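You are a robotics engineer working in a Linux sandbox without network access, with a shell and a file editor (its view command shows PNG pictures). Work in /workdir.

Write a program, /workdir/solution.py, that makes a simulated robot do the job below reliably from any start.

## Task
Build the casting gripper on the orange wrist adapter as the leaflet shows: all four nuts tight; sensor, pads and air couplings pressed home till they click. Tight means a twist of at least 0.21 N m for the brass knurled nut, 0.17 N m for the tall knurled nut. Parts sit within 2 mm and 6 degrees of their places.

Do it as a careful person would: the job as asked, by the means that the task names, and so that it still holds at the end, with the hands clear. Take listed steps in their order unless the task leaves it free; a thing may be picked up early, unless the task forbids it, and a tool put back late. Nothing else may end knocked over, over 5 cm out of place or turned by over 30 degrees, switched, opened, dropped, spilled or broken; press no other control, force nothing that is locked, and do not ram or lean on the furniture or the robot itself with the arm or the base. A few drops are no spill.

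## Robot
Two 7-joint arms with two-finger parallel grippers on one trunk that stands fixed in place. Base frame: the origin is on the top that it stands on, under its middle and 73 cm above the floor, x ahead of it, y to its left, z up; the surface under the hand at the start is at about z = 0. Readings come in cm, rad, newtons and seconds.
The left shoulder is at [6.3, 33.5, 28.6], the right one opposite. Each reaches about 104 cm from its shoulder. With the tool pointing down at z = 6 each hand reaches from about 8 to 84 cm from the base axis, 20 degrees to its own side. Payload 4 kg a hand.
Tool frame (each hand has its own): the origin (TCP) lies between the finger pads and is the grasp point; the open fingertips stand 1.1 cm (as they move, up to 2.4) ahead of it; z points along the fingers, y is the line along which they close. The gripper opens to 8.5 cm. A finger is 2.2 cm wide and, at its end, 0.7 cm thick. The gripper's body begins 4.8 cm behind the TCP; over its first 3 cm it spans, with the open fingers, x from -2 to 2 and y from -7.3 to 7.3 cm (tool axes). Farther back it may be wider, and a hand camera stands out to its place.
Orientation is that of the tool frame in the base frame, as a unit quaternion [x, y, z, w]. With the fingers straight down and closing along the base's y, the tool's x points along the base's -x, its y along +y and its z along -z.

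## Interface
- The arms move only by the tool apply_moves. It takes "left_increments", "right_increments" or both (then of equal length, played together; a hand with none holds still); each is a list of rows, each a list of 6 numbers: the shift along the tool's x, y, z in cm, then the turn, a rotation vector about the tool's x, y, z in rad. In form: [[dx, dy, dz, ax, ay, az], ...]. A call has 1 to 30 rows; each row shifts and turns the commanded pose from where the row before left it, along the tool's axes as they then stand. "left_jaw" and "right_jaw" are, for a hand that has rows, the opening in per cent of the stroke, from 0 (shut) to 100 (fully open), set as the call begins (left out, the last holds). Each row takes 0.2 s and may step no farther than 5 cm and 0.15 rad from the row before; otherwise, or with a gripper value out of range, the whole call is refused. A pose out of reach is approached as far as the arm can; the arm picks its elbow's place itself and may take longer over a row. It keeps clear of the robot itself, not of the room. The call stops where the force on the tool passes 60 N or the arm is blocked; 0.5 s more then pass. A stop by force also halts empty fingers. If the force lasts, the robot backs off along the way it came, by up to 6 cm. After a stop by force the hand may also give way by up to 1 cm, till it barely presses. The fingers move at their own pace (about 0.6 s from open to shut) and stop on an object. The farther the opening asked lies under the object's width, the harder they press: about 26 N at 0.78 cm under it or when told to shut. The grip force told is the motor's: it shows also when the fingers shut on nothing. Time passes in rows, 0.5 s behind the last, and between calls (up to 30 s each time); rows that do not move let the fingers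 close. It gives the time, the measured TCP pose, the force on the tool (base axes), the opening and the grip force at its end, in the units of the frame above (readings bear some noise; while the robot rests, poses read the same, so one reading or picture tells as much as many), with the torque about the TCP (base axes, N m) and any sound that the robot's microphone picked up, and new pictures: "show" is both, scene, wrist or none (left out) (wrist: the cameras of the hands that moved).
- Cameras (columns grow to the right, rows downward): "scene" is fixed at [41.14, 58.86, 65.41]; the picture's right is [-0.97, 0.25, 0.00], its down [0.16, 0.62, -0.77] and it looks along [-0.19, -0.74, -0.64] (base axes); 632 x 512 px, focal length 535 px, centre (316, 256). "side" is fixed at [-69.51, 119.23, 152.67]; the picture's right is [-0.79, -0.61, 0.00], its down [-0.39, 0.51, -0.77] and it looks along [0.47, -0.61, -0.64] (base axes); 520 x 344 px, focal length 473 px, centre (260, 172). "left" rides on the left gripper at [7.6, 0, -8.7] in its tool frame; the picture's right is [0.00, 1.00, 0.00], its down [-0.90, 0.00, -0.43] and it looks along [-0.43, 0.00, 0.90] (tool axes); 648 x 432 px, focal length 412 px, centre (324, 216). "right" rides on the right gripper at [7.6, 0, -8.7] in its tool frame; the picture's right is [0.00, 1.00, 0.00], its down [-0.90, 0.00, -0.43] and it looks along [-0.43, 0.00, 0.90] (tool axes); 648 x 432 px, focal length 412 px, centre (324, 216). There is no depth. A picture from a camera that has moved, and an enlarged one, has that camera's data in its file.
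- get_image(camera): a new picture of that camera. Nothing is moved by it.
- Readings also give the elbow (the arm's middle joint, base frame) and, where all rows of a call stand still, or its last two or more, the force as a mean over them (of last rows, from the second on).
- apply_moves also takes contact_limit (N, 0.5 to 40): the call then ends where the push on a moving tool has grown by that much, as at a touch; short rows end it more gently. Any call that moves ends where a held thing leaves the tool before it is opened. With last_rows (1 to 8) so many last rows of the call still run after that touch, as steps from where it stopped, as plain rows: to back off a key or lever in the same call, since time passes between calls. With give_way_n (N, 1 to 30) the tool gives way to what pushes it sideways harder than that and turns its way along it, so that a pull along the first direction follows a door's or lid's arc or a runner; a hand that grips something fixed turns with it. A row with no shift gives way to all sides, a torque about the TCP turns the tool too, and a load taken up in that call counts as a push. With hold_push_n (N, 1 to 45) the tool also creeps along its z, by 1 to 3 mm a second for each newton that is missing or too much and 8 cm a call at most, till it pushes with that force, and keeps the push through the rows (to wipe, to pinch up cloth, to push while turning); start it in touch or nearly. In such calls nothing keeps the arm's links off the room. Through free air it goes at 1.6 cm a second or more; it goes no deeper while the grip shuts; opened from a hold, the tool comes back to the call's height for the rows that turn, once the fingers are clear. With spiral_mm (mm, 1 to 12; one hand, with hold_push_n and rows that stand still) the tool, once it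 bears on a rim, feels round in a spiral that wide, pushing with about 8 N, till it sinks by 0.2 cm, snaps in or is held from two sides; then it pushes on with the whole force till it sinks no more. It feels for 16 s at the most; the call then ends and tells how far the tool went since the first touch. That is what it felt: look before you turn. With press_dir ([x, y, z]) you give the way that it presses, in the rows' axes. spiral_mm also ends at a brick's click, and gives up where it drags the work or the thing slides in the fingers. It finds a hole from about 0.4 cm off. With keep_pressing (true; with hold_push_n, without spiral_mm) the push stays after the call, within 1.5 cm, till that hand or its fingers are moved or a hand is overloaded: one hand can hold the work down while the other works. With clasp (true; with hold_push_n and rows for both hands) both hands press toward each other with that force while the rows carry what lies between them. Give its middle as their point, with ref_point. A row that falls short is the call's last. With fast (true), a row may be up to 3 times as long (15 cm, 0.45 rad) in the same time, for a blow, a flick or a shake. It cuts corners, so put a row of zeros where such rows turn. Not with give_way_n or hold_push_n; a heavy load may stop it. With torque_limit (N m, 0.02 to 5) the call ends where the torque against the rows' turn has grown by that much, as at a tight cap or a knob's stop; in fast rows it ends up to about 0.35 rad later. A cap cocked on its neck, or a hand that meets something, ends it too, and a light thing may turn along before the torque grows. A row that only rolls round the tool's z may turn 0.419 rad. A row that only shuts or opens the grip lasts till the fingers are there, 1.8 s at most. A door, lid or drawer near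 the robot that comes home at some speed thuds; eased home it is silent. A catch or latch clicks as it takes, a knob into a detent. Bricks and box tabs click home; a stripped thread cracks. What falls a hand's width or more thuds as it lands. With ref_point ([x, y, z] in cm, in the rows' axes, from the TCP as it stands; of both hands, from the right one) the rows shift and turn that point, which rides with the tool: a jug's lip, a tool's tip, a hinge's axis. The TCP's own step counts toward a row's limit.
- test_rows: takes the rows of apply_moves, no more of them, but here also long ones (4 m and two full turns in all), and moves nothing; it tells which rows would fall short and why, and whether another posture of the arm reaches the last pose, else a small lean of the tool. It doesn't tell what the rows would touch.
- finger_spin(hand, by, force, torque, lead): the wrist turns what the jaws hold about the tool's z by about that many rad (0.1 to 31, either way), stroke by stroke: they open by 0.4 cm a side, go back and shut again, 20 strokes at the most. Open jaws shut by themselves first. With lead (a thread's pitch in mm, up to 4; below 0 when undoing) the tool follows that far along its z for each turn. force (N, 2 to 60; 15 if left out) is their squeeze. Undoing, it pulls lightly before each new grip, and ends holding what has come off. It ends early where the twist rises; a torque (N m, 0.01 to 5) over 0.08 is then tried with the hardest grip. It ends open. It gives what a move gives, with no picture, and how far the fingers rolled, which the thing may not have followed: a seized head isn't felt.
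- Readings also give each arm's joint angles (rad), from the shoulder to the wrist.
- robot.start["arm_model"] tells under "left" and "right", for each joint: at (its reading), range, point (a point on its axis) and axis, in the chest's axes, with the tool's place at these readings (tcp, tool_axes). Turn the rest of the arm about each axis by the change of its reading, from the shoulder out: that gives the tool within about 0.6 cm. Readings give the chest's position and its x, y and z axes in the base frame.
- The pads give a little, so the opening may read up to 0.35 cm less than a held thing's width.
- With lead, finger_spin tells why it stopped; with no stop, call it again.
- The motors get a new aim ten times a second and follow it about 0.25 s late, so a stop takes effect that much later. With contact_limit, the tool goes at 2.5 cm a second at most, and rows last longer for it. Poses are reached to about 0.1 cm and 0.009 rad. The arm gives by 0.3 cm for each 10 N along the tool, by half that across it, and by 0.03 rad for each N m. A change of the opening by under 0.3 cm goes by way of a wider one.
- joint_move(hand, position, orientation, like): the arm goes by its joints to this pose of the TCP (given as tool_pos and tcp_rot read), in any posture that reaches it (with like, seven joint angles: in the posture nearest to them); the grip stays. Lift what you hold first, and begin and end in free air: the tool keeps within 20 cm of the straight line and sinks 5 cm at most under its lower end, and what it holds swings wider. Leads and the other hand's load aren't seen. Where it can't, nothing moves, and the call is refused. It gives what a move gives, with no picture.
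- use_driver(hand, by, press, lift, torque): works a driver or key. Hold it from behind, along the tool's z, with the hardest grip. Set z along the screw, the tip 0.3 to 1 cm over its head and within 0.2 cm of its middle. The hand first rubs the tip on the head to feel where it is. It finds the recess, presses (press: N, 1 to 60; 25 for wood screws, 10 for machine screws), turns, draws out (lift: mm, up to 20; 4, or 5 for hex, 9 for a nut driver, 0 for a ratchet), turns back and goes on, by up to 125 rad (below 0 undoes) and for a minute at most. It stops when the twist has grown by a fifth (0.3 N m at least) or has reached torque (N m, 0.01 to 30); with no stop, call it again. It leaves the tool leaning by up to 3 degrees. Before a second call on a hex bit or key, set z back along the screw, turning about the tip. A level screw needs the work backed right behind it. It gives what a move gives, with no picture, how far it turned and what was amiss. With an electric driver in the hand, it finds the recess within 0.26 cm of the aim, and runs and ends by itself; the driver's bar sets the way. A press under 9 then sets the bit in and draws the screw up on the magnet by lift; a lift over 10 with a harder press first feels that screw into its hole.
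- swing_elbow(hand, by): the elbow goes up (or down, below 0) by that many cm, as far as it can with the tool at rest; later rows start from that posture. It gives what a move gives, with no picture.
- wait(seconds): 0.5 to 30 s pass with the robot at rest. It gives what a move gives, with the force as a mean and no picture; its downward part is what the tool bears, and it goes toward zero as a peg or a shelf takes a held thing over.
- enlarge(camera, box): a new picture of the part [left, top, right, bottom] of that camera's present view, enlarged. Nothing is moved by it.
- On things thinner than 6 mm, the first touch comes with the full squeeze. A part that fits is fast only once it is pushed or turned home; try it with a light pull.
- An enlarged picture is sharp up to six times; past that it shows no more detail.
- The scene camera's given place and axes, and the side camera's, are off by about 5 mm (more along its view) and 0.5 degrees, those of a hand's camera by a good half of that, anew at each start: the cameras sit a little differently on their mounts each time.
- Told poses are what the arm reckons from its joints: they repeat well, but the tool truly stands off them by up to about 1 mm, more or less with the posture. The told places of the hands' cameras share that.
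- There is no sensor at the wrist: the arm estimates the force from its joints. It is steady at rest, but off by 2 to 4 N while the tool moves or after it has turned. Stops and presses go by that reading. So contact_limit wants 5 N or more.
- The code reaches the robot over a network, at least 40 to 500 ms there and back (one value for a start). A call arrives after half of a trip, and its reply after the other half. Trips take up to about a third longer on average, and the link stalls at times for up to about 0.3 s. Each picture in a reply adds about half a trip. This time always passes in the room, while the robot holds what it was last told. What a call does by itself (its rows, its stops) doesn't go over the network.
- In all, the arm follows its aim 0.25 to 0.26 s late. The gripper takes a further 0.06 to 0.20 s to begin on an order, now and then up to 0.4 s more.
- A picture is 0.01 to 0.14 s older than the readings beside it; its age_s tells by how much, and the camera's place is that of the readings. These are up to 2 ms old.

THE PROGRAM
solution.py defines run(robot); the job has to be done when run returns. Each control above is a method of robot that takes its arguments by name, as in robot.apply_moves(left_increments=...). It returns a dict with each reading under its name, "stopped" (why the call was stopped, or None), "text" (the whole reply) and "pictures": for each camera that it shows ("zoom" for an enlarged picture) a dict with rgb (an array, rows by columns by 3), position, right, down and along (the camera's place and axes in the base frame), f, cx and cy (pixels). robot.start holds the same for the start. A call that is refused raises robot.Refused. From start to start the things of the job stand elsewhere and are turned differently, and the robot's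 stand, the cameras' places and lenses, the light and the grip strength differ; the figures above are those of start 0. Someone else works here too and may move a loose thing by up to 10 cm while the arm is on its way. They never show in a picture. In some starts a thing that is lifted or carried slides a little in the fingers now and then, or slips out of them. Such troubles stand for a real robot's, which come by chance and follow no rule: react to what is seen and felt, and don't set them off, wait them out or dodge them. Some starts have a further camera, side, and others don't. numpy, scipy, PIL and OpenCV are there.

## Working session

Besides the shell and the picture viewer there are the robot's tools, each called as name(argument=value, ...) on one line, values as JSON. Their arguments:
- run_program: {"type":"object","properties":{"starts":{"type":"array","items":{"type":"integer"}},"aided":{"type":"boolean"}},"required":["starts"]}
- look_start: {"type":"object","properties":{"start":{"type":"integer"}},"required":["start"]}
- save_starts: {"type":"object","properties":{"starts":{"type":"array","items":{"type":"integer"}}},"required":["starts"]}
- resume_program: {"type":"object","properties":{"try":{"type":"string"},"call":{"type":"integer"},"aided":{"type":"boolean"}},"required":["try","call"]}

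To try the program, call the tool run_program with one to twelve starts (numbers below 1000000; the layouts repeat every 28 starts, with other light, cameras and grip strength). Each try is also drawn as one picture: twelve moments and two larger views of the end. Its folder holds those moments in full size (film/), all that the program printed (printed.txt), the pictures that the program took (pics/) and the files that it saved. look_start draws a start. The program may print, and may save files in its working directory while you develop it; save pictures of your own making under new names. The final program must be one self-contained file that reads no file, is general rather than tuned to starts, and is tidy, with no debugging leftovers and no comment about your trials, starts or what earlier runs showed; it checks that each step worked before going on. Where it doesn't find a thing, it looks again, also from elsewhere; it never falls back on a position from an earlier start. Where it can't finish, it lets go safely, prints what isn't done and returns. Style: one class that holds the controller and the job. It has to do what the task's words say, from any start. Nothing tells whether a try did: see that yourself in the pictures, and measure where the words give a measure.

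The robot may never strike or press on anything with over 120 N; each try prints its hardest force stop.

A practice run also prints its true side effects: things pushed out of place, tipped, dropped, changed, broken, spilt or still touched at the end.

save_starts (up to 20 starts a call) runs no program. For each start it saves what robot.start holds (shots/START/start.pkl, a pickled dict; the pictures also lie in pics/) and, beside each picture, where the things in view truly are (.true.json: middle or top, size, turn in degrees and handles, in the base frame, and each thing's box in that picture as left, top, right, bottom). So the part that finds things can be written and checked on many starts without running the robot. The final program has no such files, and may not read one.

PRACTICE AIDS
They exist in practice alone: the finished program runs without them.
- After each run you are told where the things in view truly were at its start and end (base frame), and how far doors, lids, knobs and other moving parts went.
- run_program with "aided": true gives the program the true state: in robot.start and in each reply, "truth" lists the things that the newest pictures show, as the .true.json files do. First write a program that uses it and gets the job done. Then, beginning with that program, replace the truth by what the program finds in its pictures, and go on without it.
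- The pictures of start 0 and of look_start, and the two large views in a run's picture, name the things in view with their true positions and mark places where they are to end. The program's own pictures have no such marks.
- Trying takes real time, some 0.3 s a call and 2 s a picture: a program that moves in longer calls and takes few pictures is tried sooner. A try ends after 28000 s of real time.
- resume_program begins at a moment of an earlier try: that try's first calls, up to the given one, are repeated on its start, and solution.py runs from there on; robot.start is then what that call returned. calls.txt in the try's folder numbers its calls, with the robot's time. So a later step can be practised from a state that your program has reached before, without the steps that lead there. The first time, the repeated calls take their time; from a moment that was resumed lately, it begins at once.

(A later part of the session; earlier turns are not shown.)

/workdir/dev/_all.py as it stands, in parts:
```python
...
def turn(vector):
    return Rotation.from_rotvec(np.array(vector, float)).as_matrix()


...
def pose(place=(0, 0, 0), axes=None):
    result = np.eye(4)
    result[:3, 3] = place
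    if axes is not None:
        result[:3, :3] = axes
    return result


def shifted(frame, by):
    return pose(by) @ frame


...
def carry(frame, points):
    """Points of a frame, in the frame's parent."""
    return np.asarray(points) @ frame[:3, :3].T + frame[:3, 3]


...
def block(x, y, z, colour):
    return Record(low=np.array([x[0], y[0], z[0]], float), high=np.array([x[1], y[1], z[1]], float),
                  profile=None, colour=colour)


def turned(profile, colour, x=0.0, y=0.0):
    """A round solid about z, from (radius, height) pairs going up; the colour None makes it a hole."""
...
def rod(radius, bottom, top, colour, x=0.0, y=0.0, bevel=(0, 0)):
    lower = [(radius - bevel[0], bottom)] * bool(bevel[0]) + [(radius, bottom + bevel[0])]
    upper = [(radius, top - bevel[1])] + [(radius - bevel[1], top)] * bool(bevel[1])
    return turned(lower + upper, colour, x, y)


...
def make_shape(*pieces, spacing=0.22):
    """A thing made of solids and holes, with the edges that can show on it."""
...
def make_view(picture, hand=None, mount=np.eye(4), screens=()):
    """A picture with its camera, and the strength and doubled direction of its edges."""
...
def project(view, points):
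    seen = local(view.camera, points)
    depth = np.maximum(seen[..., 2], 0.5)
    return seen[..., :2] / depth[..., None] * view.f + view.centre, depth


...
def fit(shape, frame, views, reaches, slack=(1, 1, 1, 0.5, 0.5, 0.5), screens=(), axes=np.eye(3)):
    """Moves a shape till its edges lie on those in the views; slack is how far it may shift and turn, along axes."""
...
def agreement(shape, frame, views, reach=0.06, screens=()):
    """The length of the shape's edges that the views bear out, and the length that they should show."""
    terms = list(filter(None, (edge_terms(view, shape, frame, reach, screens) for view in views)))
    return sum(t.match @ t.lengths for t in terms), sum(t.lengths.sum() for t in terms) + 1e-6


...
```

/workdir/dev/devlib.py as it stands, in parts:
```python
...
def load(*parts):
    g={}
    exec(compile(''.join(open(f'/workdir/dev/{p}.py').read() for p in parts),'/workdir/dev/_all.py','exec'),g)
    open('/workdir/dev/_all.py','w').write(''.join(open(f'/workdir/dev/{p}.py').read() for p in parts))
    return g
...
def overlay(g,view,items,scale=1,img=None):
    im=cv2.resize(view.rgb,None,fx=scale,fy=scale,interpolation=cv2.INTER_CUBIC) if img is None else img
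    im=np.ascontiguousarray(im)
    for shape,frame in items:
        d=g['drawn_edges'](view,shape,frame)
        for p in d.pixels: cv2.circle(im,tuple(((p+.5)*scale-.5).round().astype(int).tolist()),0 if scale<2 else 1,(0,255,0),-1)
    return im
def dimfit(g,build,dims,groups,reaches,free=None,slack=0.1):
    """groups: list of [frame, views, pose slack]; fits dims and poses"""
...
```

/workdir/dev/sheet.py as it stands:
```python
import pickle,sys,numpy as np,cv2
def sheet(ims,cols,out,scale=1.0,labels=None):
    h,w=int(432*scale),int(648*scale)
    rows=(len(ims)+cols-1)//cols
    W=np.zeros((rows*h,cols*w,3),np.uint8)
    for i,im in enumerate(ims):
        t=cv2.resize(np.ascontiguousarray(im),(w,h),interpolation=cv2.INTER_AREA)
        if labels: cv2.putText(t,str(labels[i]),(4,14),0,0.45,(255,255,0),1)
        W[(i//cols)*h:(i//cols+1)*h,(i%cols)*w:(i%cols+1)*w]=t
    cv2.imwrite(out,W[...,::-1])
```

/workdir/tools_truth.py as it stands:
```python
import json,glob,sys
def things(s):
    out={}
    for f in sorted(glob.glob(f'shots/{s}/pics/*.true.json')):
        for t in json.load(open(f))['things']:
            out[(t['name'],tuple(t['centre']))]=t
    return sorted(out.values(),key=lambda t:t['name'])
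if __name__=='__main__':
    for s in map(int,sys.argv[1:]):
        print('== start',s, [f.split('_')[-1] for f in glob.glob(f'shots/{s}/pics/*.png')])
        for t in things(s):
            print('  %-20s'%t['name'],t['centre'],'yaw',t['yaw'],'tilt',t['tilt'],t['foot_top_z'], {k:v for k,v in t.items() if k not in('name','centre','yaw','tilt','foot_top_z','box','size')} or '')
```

View /workdir/pics/a.png

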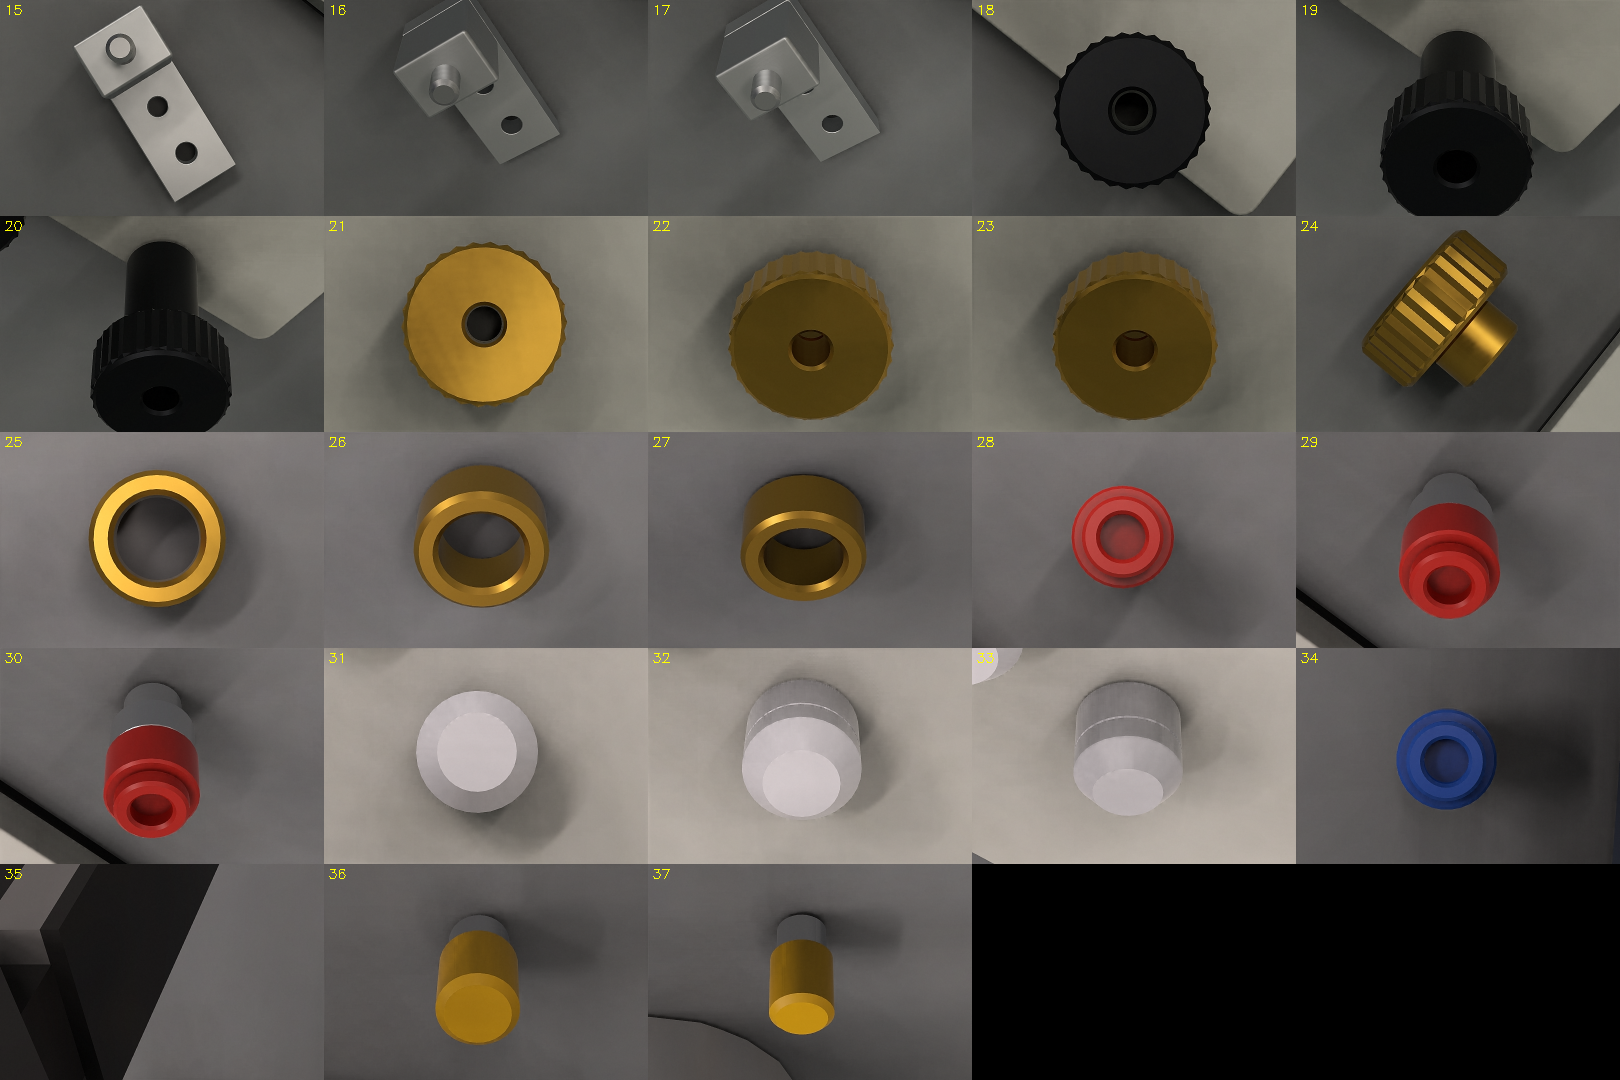

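View /workdir/pics/b.png

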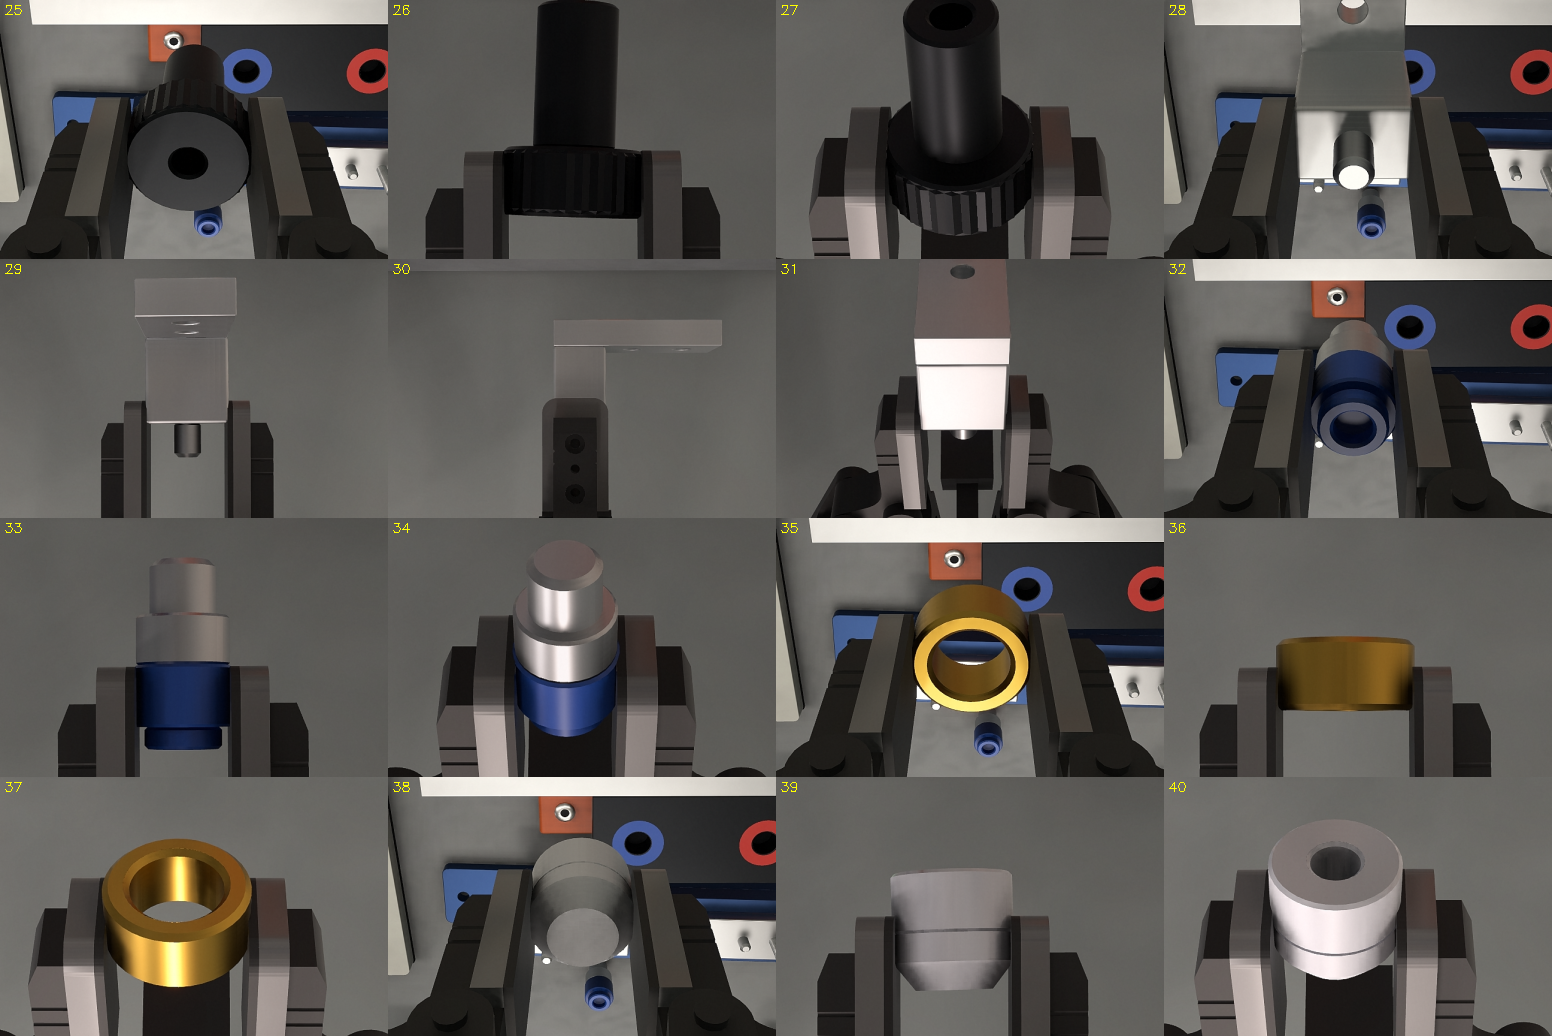

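```bash
cd /workdir; python3 - <<'E'
import sys; sys.path.insert(0,'.')
from tools_truth import things
for t in things(11): print(t['name'],t['size'],t.keys() if 'leaf' in t['name'] else '')
E
cat > dev/m3.py <<'E'
import sys; sys.path.insert(0,'dev')
from devlib import *
g=load('p0_head','p1_shapes','p3_vision'); globals().update(g)
L=pickle.load(open('runs/004_start0/log.pkl','rb')); L7=pickle.load(open('runs/007_start0/log.pkl','rb'))
A,B,FA,FB,mounts=pickle.load(open('dev/m1.pkl','rb'))
def tool(l,h): return pose(l['last'][h+'_tool_pos'],Rotation.from_quat(l['last'][h+'_tcp_rot']).as_matrix())
def pads(l,h):
    w=l['last'][h+'_grip_width']/2
    return [(make_shape(block((-1.15,1.15),(w-0.03,w+.8),(-5,2.4),'k'),block((-1.15,1.15),(-w-.8,-w+.03),(-5,2.4),'k'),spacing=3),tool(l,h))]
def hole(r,a,b,c0=0,c1=0,x=0):
    return turned([(r+c0,a-.005)]*(c0>0)+[(r,a+c0-.005)]+[(r,b-c1+.005)]+[(r+c1,b+.005)]*(c1>0),None,x)
S=dict(spacing=0.1)
def ring(r,h,b,ri,c): return make_shape(rod(r,0,h,'a',bevel=(b,b)),hole(ri,0,h,c,c),**S)
def nut(r,h,rs,hs,b,bs,ri,c): return make_shape(rod(rs,0,hs,'a',bevel=(bs,0)),rod(r,hs,h,'a',bevel=(b,b)),hole(ri,0,h,c,c),**S)
def pad(r,h,rt,hc,ri,c,b): return make_shape(turned([(r-b,0),(r,b),(r,hc),(rt,h)],'a'),hole(ri,0,1,c),**S)
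def coup(rn,hn,bn,rc,hc,bc,r,h1,rt,h,ri,c): return make_shape(rod(rn,0,hn,'m',bevel=(bn,0)),rod(rc,hn,hc,'m',bevel=(bc,0)),rod(r,hc,h1,'b',bevel=(0,.07)),rod(rt,h1,h,'b',bevel=(0,.05)),hole(ri,h-.6,h,0,c),**S)
def sens(rn,hn,bn,r,h,b): return make_shape(rod(rn,0,hn,'m',bevel=(bn,0)),rod(r,hn,h,'b',bevel=(0,b)),**S)
def fing(l,w,t,pl,ph,px,pr,h,x1,x2,hr): return make_shape(block((0,l),(-w,w),(0,t),'m'),block((0,pl),(-w,w),(t,ph),'m'),rod(pr,ph,h,'m',px,0,(0,.1)),hole(hr,0,t,x=x1),hole(hr,0,t,x=x2),**S)
jobs=dict(
 ring=(ring,dict(r=1.24,h=1.25,b=.1,ri=.8,c=.1),[(25,26,27)],[36.3,21.7,0],0,(35,36,37),.6,['r']),
 brass=(nut,dict(r=1.38,h=2.0,rs=.7,hs=.8,b=.08,bs=.05,ri=.3,c=.08),[(21,22)],[25.8,-39.3,1.5],0,(),0,['h']),
 tall=(nut,dict(r=1.25,h=3.8,rs=.7,hs=2.6,b=.08,bs=.05,ri=.3,c=.08),[(18,19,20)],[30.1,-46.7,1.5],0,(25,26,27),1.0,['h']),
 pad=(pad,dict(r=1.1,h=2.1,rt=.7,hc=1.5,ri=.42,c=.05,b=.05),[(31,32,33)],[23.8,5.7,1.5],0,(38,39,40),1.0,['r']),
 coup=(coup,dict(rn=.58,hn=1,bn=.1,rc=.85,hc=1.8,bc=.1,r=.9,h1=2.95,rt=.7,h=3.4,ri=.4,c=.07),[(28,29,30)],[31.3,18,0],0,(32,33,34),1.2,['r']),
 sens=(sens,dict(rn=.55,hn=1,bn=.1,r=.75,h=2.8,b=.15),[(36,37)],[10.6,-25,0],0,(),0,['h']),
 fing=(fing,dict(l=5.8,w=1.2,t=.8,pl=1.8,ph=3.5,px=.9,pr=.4,h=4.4,x1=2.9,x2=4.72,hr=.33),[(15,16)],None,0,(28,29,30,31),1.5,['l']))
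def search(shape,F,v,n=60,span=.5):
    rng=np.random.default_rng(0);best=None
    for i in range(n):
        G=shifted(F,v.camera[:3,:2]@rng.uniform(-span,span,2)); G=fit(shape,G,[v],[.2,.1,.06],(.3,.3,.3,.02,.02,.02)); a=agreement(shape,G,[v],.04)
        if best is None or a[0]>best[0]: best=(a[0],G)
    return best[1]
ims=[]
for name in sys.argv[1:]:
    build,d,tab,p,_,held,tip,fixed=jobs[name]; G=[]
    for i in tab[0]:
        v=make_view(L[i]['pic'],L[i]['hand'],mounts[L[i]['hand']])
        if name=='fing': F=pose([21.2,-55.4,0],turn([0,0,np.radians(-14)]))@pose([-2.9,0,0])
        elif name in('tall','pad'):
            c={'tall':([30.1,-46.7,1.5],[35.6,-47.6,1.5]),'pad':([23.8,5.7,1.5],[28.4,5.2,1.5])}[name]
            F=pose(min(c,key=lambda q:np.linalg.norm(project(v,np.array(q))[0]-[324,216])))
        else: F=pose(p)
        G.append([search(build(**d),F,v,25),[v],[.3,.3,.3,.01,.01,.01]])
    for i in held:
        v=make_view(L7[i]['pic'],L7[i]['hand'],mounts[L7[i]['hand']],pads(L7[i],'right'))
        F=tool(L7[i],'right')@pose([0,0,2.3-tip+d['h']],np.diag([1.,-1,-1]))
        if name=='fing': F=F@pose([-.9,0,0])
        G.append([search(build(**d),F,v,25),[v],[.3,.3,.3,.05,.05,.05]])
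    dimfit(g,build,d,G,[.12,.12,.08,.08,.05,.05,.03,.03,.02,.02],free=[k for k in d if k not in fixed],slack=.1)
    print(name,{k:round(float(x),3) for k,x in d.items()},[np.round(agreement(build(**d),F,V,.03),1).tolist() for F,V,_ in G])
    ims+=[overlay(g,V[0],[(build(**d),F)]) for F,V,_ in G]
sheet(ims,4,'pics/a.png',0.7)
E
python3 dev/m3.py ring brass tall pad
```

```text
blue air coupling [1.8, 1.8, 3.4] 
brass knurled nut [2.8, 2.8, 2.0] 
brass knurled nut [2.8, 2.8, 2.0] 
centring ring [2.5, 2.5, 1.2] 
gripper body [26.0, 4.4, 6.4] 
gripper finger [5.8, 2.4, 4.4] 
gripper finger [5.8, 2.4, 4.4] 
leaflet [42.0, 19.3, 26.5] dict_keys(['name', 'centre', 'size', 'yaw', 'tilt', 'foot_top_z', 'box'])
nylon finger pad [2.2, 2.2, 2.1] 
nylon finger pad [2.2, 2.2, 2.1] 
part sensor [1.5, 1.5, 2.8] 
parts board [15.0, 24.0, 1.5] 
parts board [15.0, 24.0, 1.5] 
red air coupling [1.8, 1.8, 3.4] 
tall knurled nut [2.5, 2.5, 3.8] 
tall knurled nut [2.5, 2.5, 3.8] Traceback (most recent call last):
  File "/workdir/dev/m3.py", line 49, in <module>
    dimfit(g,build,d,G,[.12,.12,.08,.08,.05,.05,.03,.03,.02,.02],free=[k for k in d if k not in fixed],slack=.1)
    ~~~~~~^^^^^^^^^^^^^^^^^^^^^^^^^^^^^^^^^^^^^^^^^^^^^^^^^^^^^^^^^^^^^^^^^^^^^^^^^^^^^^^^^^^^^^^^^^^^^^^^^^^^^^
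  File "/workdir/dev/devlib.py", line 22, in dimfit
    S=build(**dims); Sp=[build(**{**dims,k:dims[k]+1e-4}) for k in names]
  File "/workdir/dev/m3.py", line 13, in ring
    def ring(r,h,b,ri,c): return make_shape(rod(r,0,h,'a',bevel=(b,b)),hole(ri,0,h,c,c),**S)
                                                                       ~~~~^^^^^^^^^^^^
  File "/workdir/dev/m3.py", line 11, in hole
    return turned([(r+c0,a-.005)]*(c0>0)+[(r,a+c0-.005)]+[(r,b-c1+.005)]+[(r+c1,b+.005)]*(c1>0),None,x)
                  ~~~~~~~~~~~~~~~^^~~~~~
TypeError: can't multiply sequence by non-int of type 'numpy.bool'
```

View /workdir/pics/a.png

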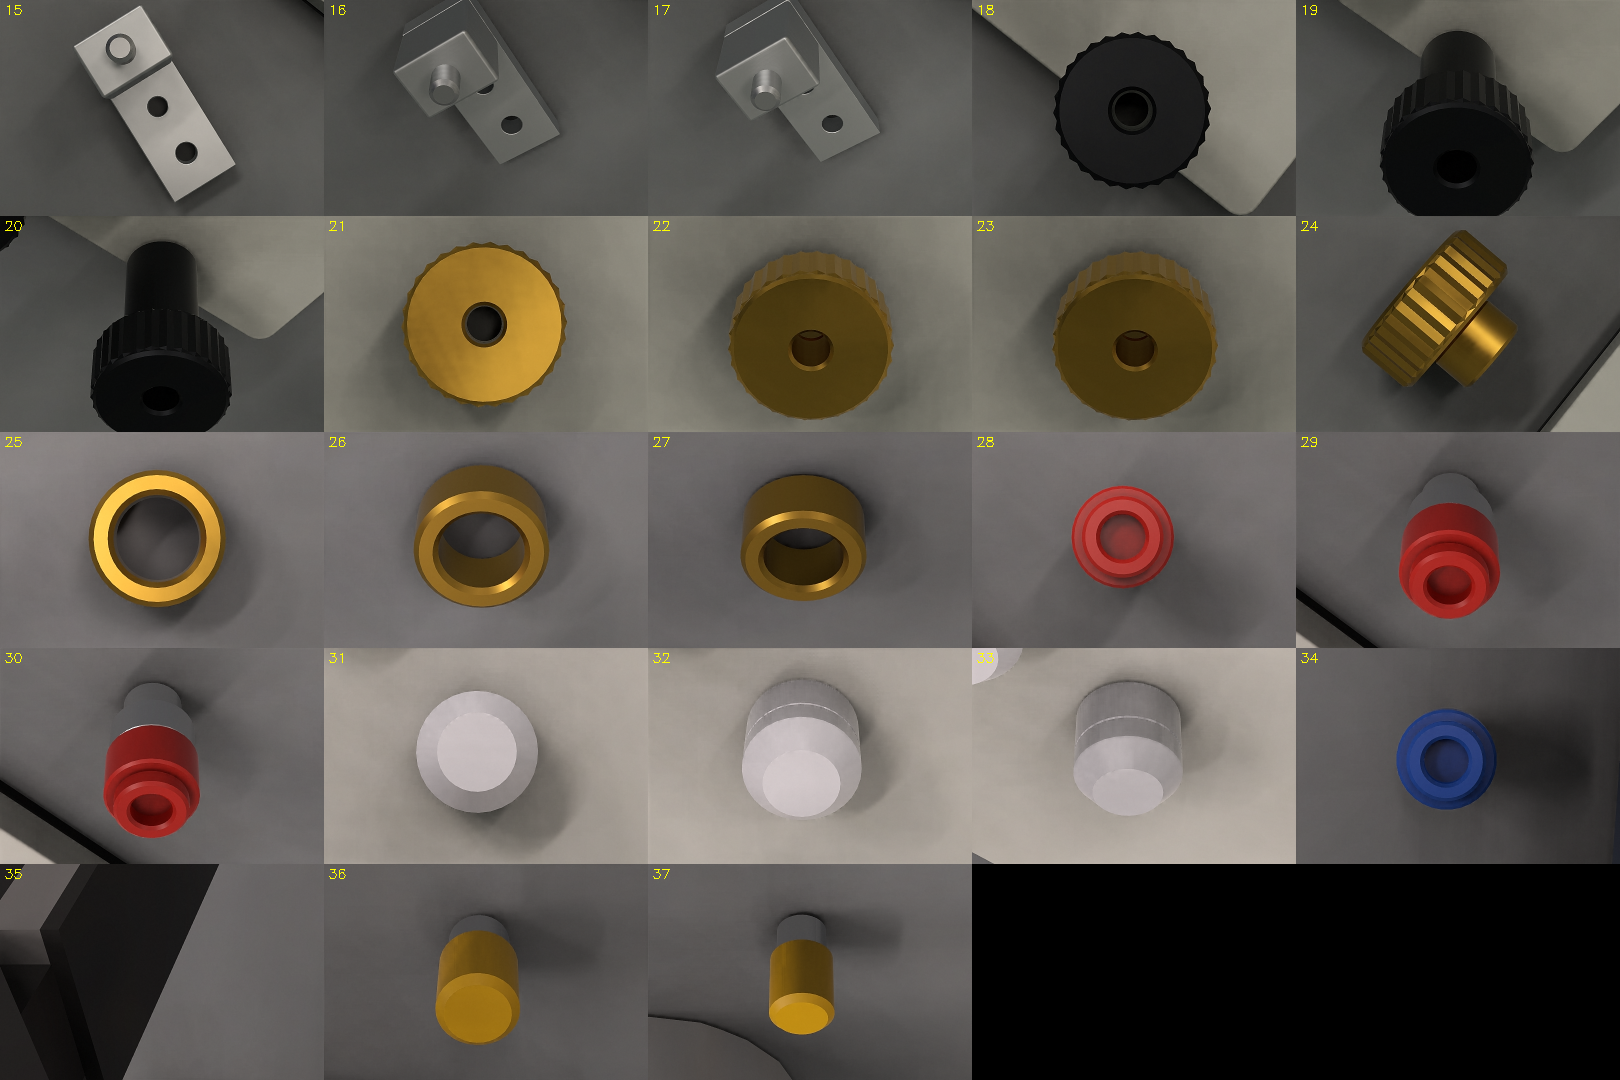

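```bash
cd /workdir; sed -i 's/\*(c0>0)/*int(c0>0)/; s/\*(c1>0)/*int(c1>0)/' dev/m3.py; sed -i "s/sheet(ims,4,'pics\/a.png',0.7)/sheet(ims,6,'pics\/a.png',0.42)/" dev/m3.py; python3 dev/m3.py ring brass tall pad coup sens fing
```

```text
ring {'r': 1.24, 'h': 1.243, 'b': 0.097, 'ri': 0.791, 'c': 0.099} [[28.6, 30.5], [26.3, 30.4], [23.7, 28.1], [20.4, 26.9], [11.5, 16.2], [21.5, 27.2]]
brass {'r': 1.355, 'h': 2.0, 'rs': 0.7, 'hs': 0.753, 'b': -0.001, 'bs': 0.05, 'ri': 0.339, 'c': 0.061} [[16.2, 17.1], [10.1, 19.8]]
tall {'r': 1.259, 'h': 3.8, 'rs': 0.739, 'hs': 2.572, 'b': 0.062, 'bs': -0.002, 'ri': 0.334, 'c': 0.061} [[15.8, 22.1], [16.9, 23.9], [16.7, 23.2], [10.3, 25.3], [11.5, 19.9], [15.6, 26.3]]
pad {'r': 1.1, 'h': 2.104, 'rt': 0.699, 'hc': 1.602, 'ri': 0.412, 'c': 0.066, 'b': 0.062} [[10.6, 11.3], [13.5, 15.2], [12.6, 14.1], [2.5, 14.0], [9.7, 12.1], [16.6, 20.8]]
coup {'rn': 0.602, 'hn': 0.996, 'bn': 0.12, 'rc': 0.852, 'hc': 1.829, 'bc': 0.052, 'r': 0.9, 'h1': 3.018, 'rt': 0.696, 'h': 3.41, 'ri': 0.394, 'c': 0.063} [[19.6, 27.1], [18.6, 31.8], [18.1, 30.8], [5.1, 29.7], [13.3, 22.6], [17.2, 24.9]]
sens {'rn': 0.607, 'hn': 1.03, 'bn': 0.078, 'r': 0.755, 'h': 2.8, 'b': 0.153} [[12.0, 13.7], [12.1, 14.0]]
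fing {'l': 5.8, 'w': 1.21, 't': 0.823, 'pl': 1.791, 'ph': 3.487, 'px': 0.942, 'pr': 0.399, 'h': 4.409, 'x1': 2.884, 'x2': 4.719, 'hr': 0.351} [[18.2, 34.7], [11.2, 37.7], [6.6, 19.1], [8.4, 26.3], [11.1, 22.8], [10.1, 16.1]]
```

View /workdir/pics/a.png

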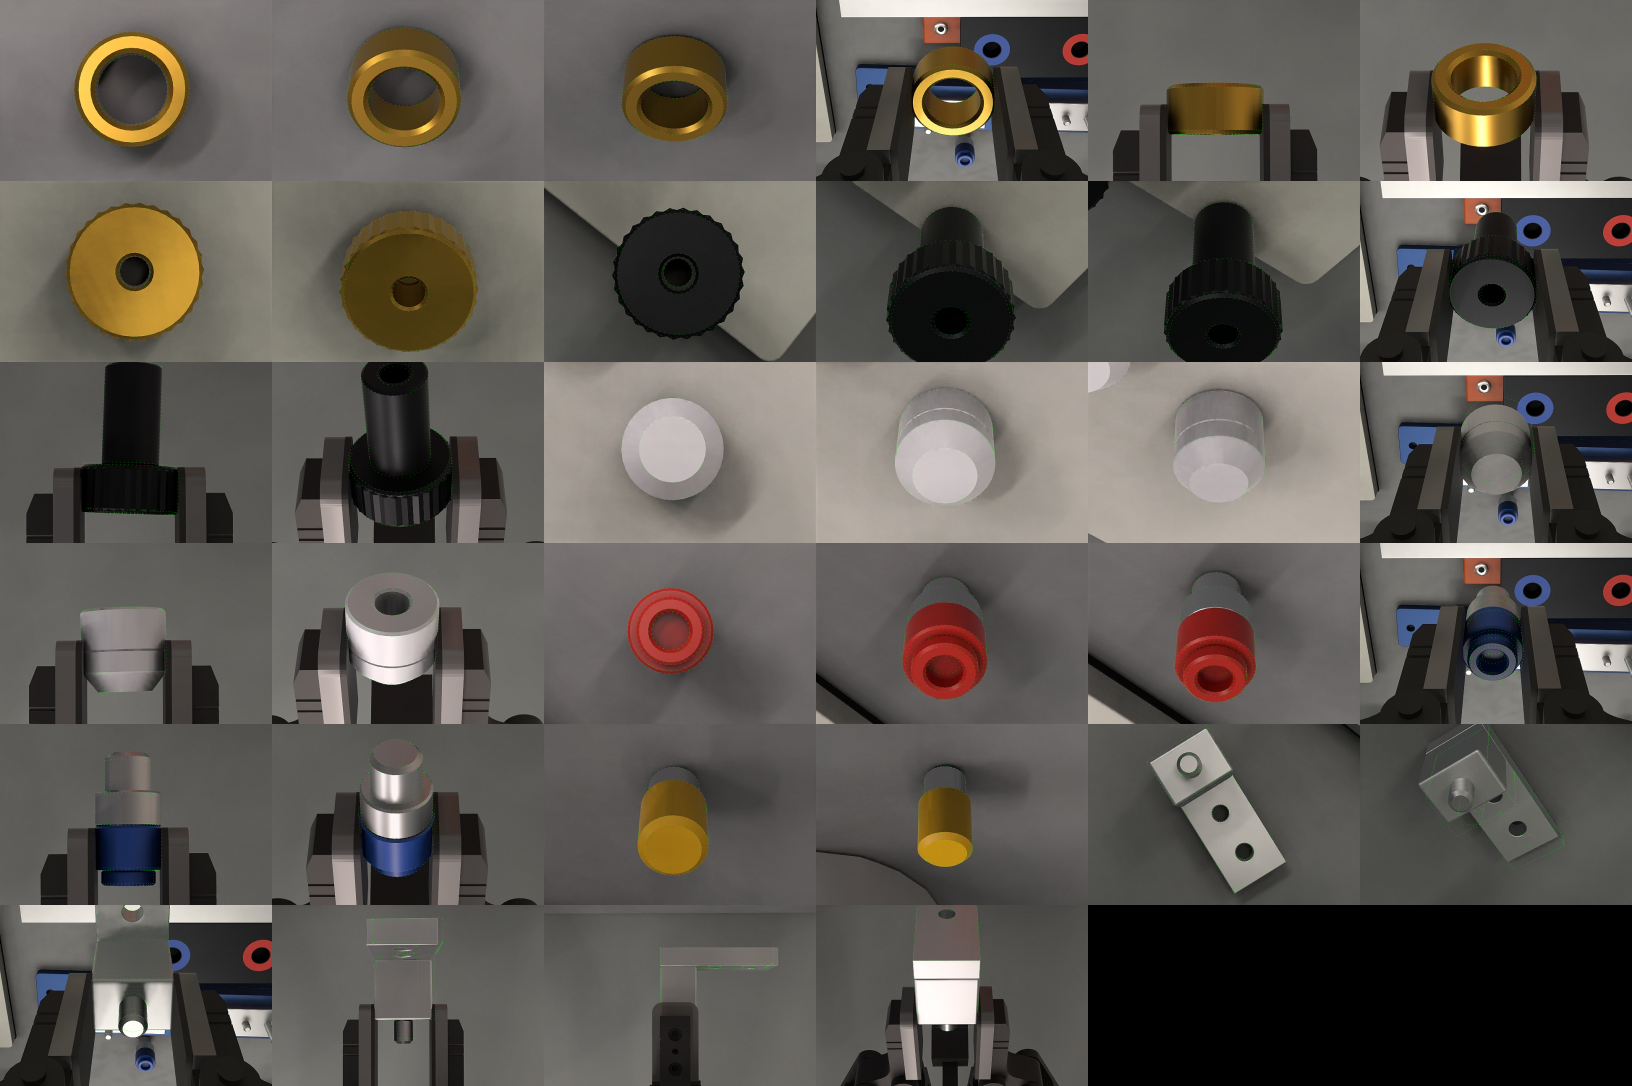

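```bash
cd /workdir
python3 - <<'E'
import sys,pickle; sys.path.insert(0,'.')
import numpy as np
from tools_truth import things
for s in list(range(0,12))+[28,29,30]:
    st=pickle.load(open(f'shots/{s}/start.pkl','rb')); T=things(s)
    b=[t for t in T if t['name']=='parts board']; lf=[t for t in T if t['name']=='leaflet']; bd=[t for t in T if t['name']=='gripper body']
    print(s,np.round(st['left_tool_pos'],0),np.round(st['right_tool_pos'],0),'body',bd[0]['centre'],bd[0]['yaw'],'leaf',[ (t['centre'][:2],t['yaw']) for t in lf])
E
```

```text
0 [46.  5. 38.] [ 47. -39.  31.] body [23.5, -16.5, 3.2] -92.0 leaf [([60.3, -5.3], -85.0)]
1 [46. -2. 38.] [ 41. -44.  30.] body [22.8, -28.0, 3.2] -90.0 leaf [([62.0, -22.2], -93.0)]
2 [54. -8. 28.] [  6. -68.  31.] body [11.5, -43.8, 3.2] 178.0 leaf []
3 [46. -4. 38.] [ 46. -59.  32.] body [18.8, -21.1, 3.2] 88.0 leaf [([58.6, -26.7], -89.0)]
4 [38. 43. 31.] [37.  4. 35.] body [17.8, 7.0, 3.2] -90.0 leaf [([53.6, 3.0], -90.0)]
5 [45. -7. 38.] [ 39. -45.  35.] body [12.3, -56.7, 3.2] 64.0 leaf [([60.1, -44.5], -86.0)]
6 [46. -5. 38.] [ 17. -66.  31.] body [22.5, -48.7, 3.2] -11.0 leaf []
7 [37. -7. 36.] [ 41. -48.  32.] body [16.5, -50.9, 3.2] 163.0 leaf [([59.4, -36.3], -94.0)]
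8 [54. -4. 31.] [ 39. -48.  33.] body [13.0, -16.2, 3.2] 148.0 leaf [([59.9, -21.8], -90.0)]
9 [42. 65. 29.] [37.  8. 32.] body [17.8, 17.0, 3.2] -90.0 leaf []
10 [41. 20. 30.] [ 44. -14.  35.] body [17.9, -4.2, 3.2] -96.0 leaf [([56.7, 4.2], -92.0)]
11 [45. 31. 28.] [38. -2. 28.] body [17.0, 2.3, 3.2] 84.0 leaf [([56.6, 7.4], -90.0)]
28 [46.  6. 38.] [ 41. -36.  34.] body [23.5, -16.5, 3.2] -92.0 leaf [([60.3, -5.3], -85.0)]
29 [46. -3. 38.] [ 45. -57.  31.] body [22.8, -28.0, 3.2] -90.0 leaf [([62.0, -22.2], -93.0)]
30 [46. -3. 38.] [  7. -80.  28.] body [11.5, -43.8, 3.2] 178.0 leaf []
```

```bash
cd /workdir; cat > /tmp/a.py <<'E'
import sys; sys.path.insert(0,'dev')
from devlib import *
L7=pickle.load(open('runs/007_start0/log.pkl','rb'))
ims=[L7[i]['pic']['rgb'][::-1,::-1] for i in (7,10,13,22)]
sheet([np.clip((im/255.)**0.6*255,0,255).astype(np.uint8) for im in ims],2,'pics/a.png',1.0,[7,10,13,22])
L=pickle.load(open('runs/004_start0/log.pkl','rb'))
print([(i,l['name']) for i,l in enumerate(L[:15])])
E
python3 /tmp/a.py
```

```text
[(0, 'cal'), (1, 'cal'), (2, 'cal'), (3, 'cal'), (4, 'cal'), (5, 'cal'), (6, 'cal'), (7, 'cal'), (8, 'cal'), (9, 'cal'), (10, 'cal'), (11, 'cal'), (12, 'cal'), (13, 'cal'), (14, 'side')]
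```

View /workdir/pics/a.png

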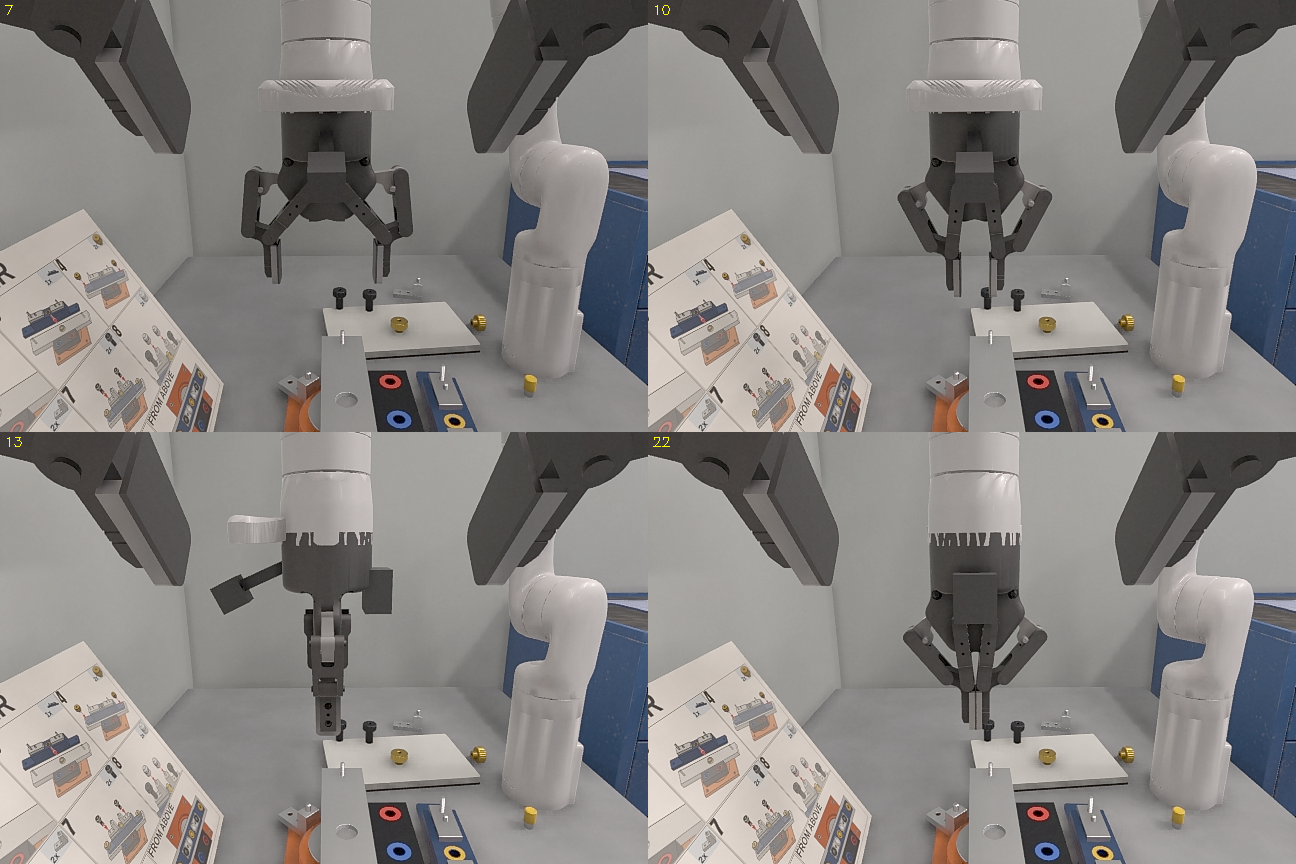

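```bash
cd /workdir; cat > dev/p4_space.py <<'E'


# ---------------------------------------------------------------- free space

def fingertip(opening):
    """How far the fingertips stand ahead of the TCP."""
    return np.sqrt(5.7 ** 2 - (opening / 2 - 0.6) ** 2) - 3.3


def balls(start, end, radius, count):
    return np.column_stack([np.linspace(start, end, count), np.full(count, radius)])


def hand_balls(opening):
    """Balls (x, y, z, radius) that fill the hand, in the tool frame; the first PAD_BALLS are the finger pads."""
    y, z = opening / 2, fingertip(opening)
    knuckle = (0, 6.1 - 0.05 * (4.25 - y) ** 2, -8.3 + 0.42 * (4.25 - y))
    pad = [balls((x, y + 0.35, z - 0.35), (x, y + 0.35, z - 3.4), 0.36, 6) for x in (-0.76, -0.25, 0.25, 0.76)]
    links = [balls((0, y + 0.8, z - 1.35), (0, y + 0.8, z - 3.3), 0.75, 4),
             *(balls((x, y + 2.1, z - 4.6), np.add(knuckle, (x, 0, 0)), 1.0, 5) for x in (-0.5, 0.5)),
             *(balls((x, y + 0.7, z - 4.6), (x, 1.4, -8), 0.9, 5) for x in (-1.1, 1.1))]
    both = [side * [1, sign, 1, 1] for side in (np.vstack(pad), np.vstack(links)) for sign in (1, -1)]
    return np.vstack([*both, balls((0, -1.6, -7.3), (0, 1.6, -7.3), 2.5, 3), balls((0, 0, -11.5), (0, 0, -26), 4.4, 6),
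                      balls((8.1, -0.6, -9.5), (8.1, 0.6, -9.5), 2.1, 2), balls((4.5, 0, -11), (6, 0, -10.5), 1.3, 2),
                      balls((-4.3, 0, -9.2), (-4.3, 0, -11.2), 2.3, 2), balls((6.3, -3.2, -15.7), (6.3, 3.2, -15.7), 2.4, 3)])
E
cat > /tmp/a.py <<'E'
import sys; sys.path.insert(0,'dev')
from devlib import *
g=load('p0_head','p1_shapes','p3_vision','p4_space'); globals().update(g)
L7=pickle.load(open('runs/007_start0/log.pkl','rb'))
A,B,FA,FB,mounts=pickle.load(open('dev/m1.pkl','rb'))
out=[]
for i,ax in((7,1),(10,1),(22,1),(15,0)):
    l=L7[i];v=make_view(l['pic'],'left',mounts['left']);T=pose(l['last']['right_tool_pos'],Rotation.from_quat(l['last']['right_tcp_rot']).as_matrix()); w=l['last']['right_grip_width']
    s=20;u,z=np.meshgrid(np.arange(-9*s,11*s)/s,np.arange(-20*s,4*s)/s);P=np.zeros(u.shape+(3,));P[...,ax]=u;P[...,2]=z
    px=project(v,carry(T,P))[0].astype(np.float32);im=cv2.remap(v.rgb,px,None,cv2.INTER_CUBIC);im=np.clip((im/255.)**0.5*255,0,255).astype(np.uint8)
    for b in hand_balls(w): cv2.circle(im,(int((b[ax]+9)*s),int((b[2]+20)*s)),int(b[3]*s),(255,255,0),1)
    out.append(im)
cv2.imwrite('pics/a.png',np.hstack(out)[...,::-1])
E
python3 /tmp/a.py
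```

```text
(no output)
```

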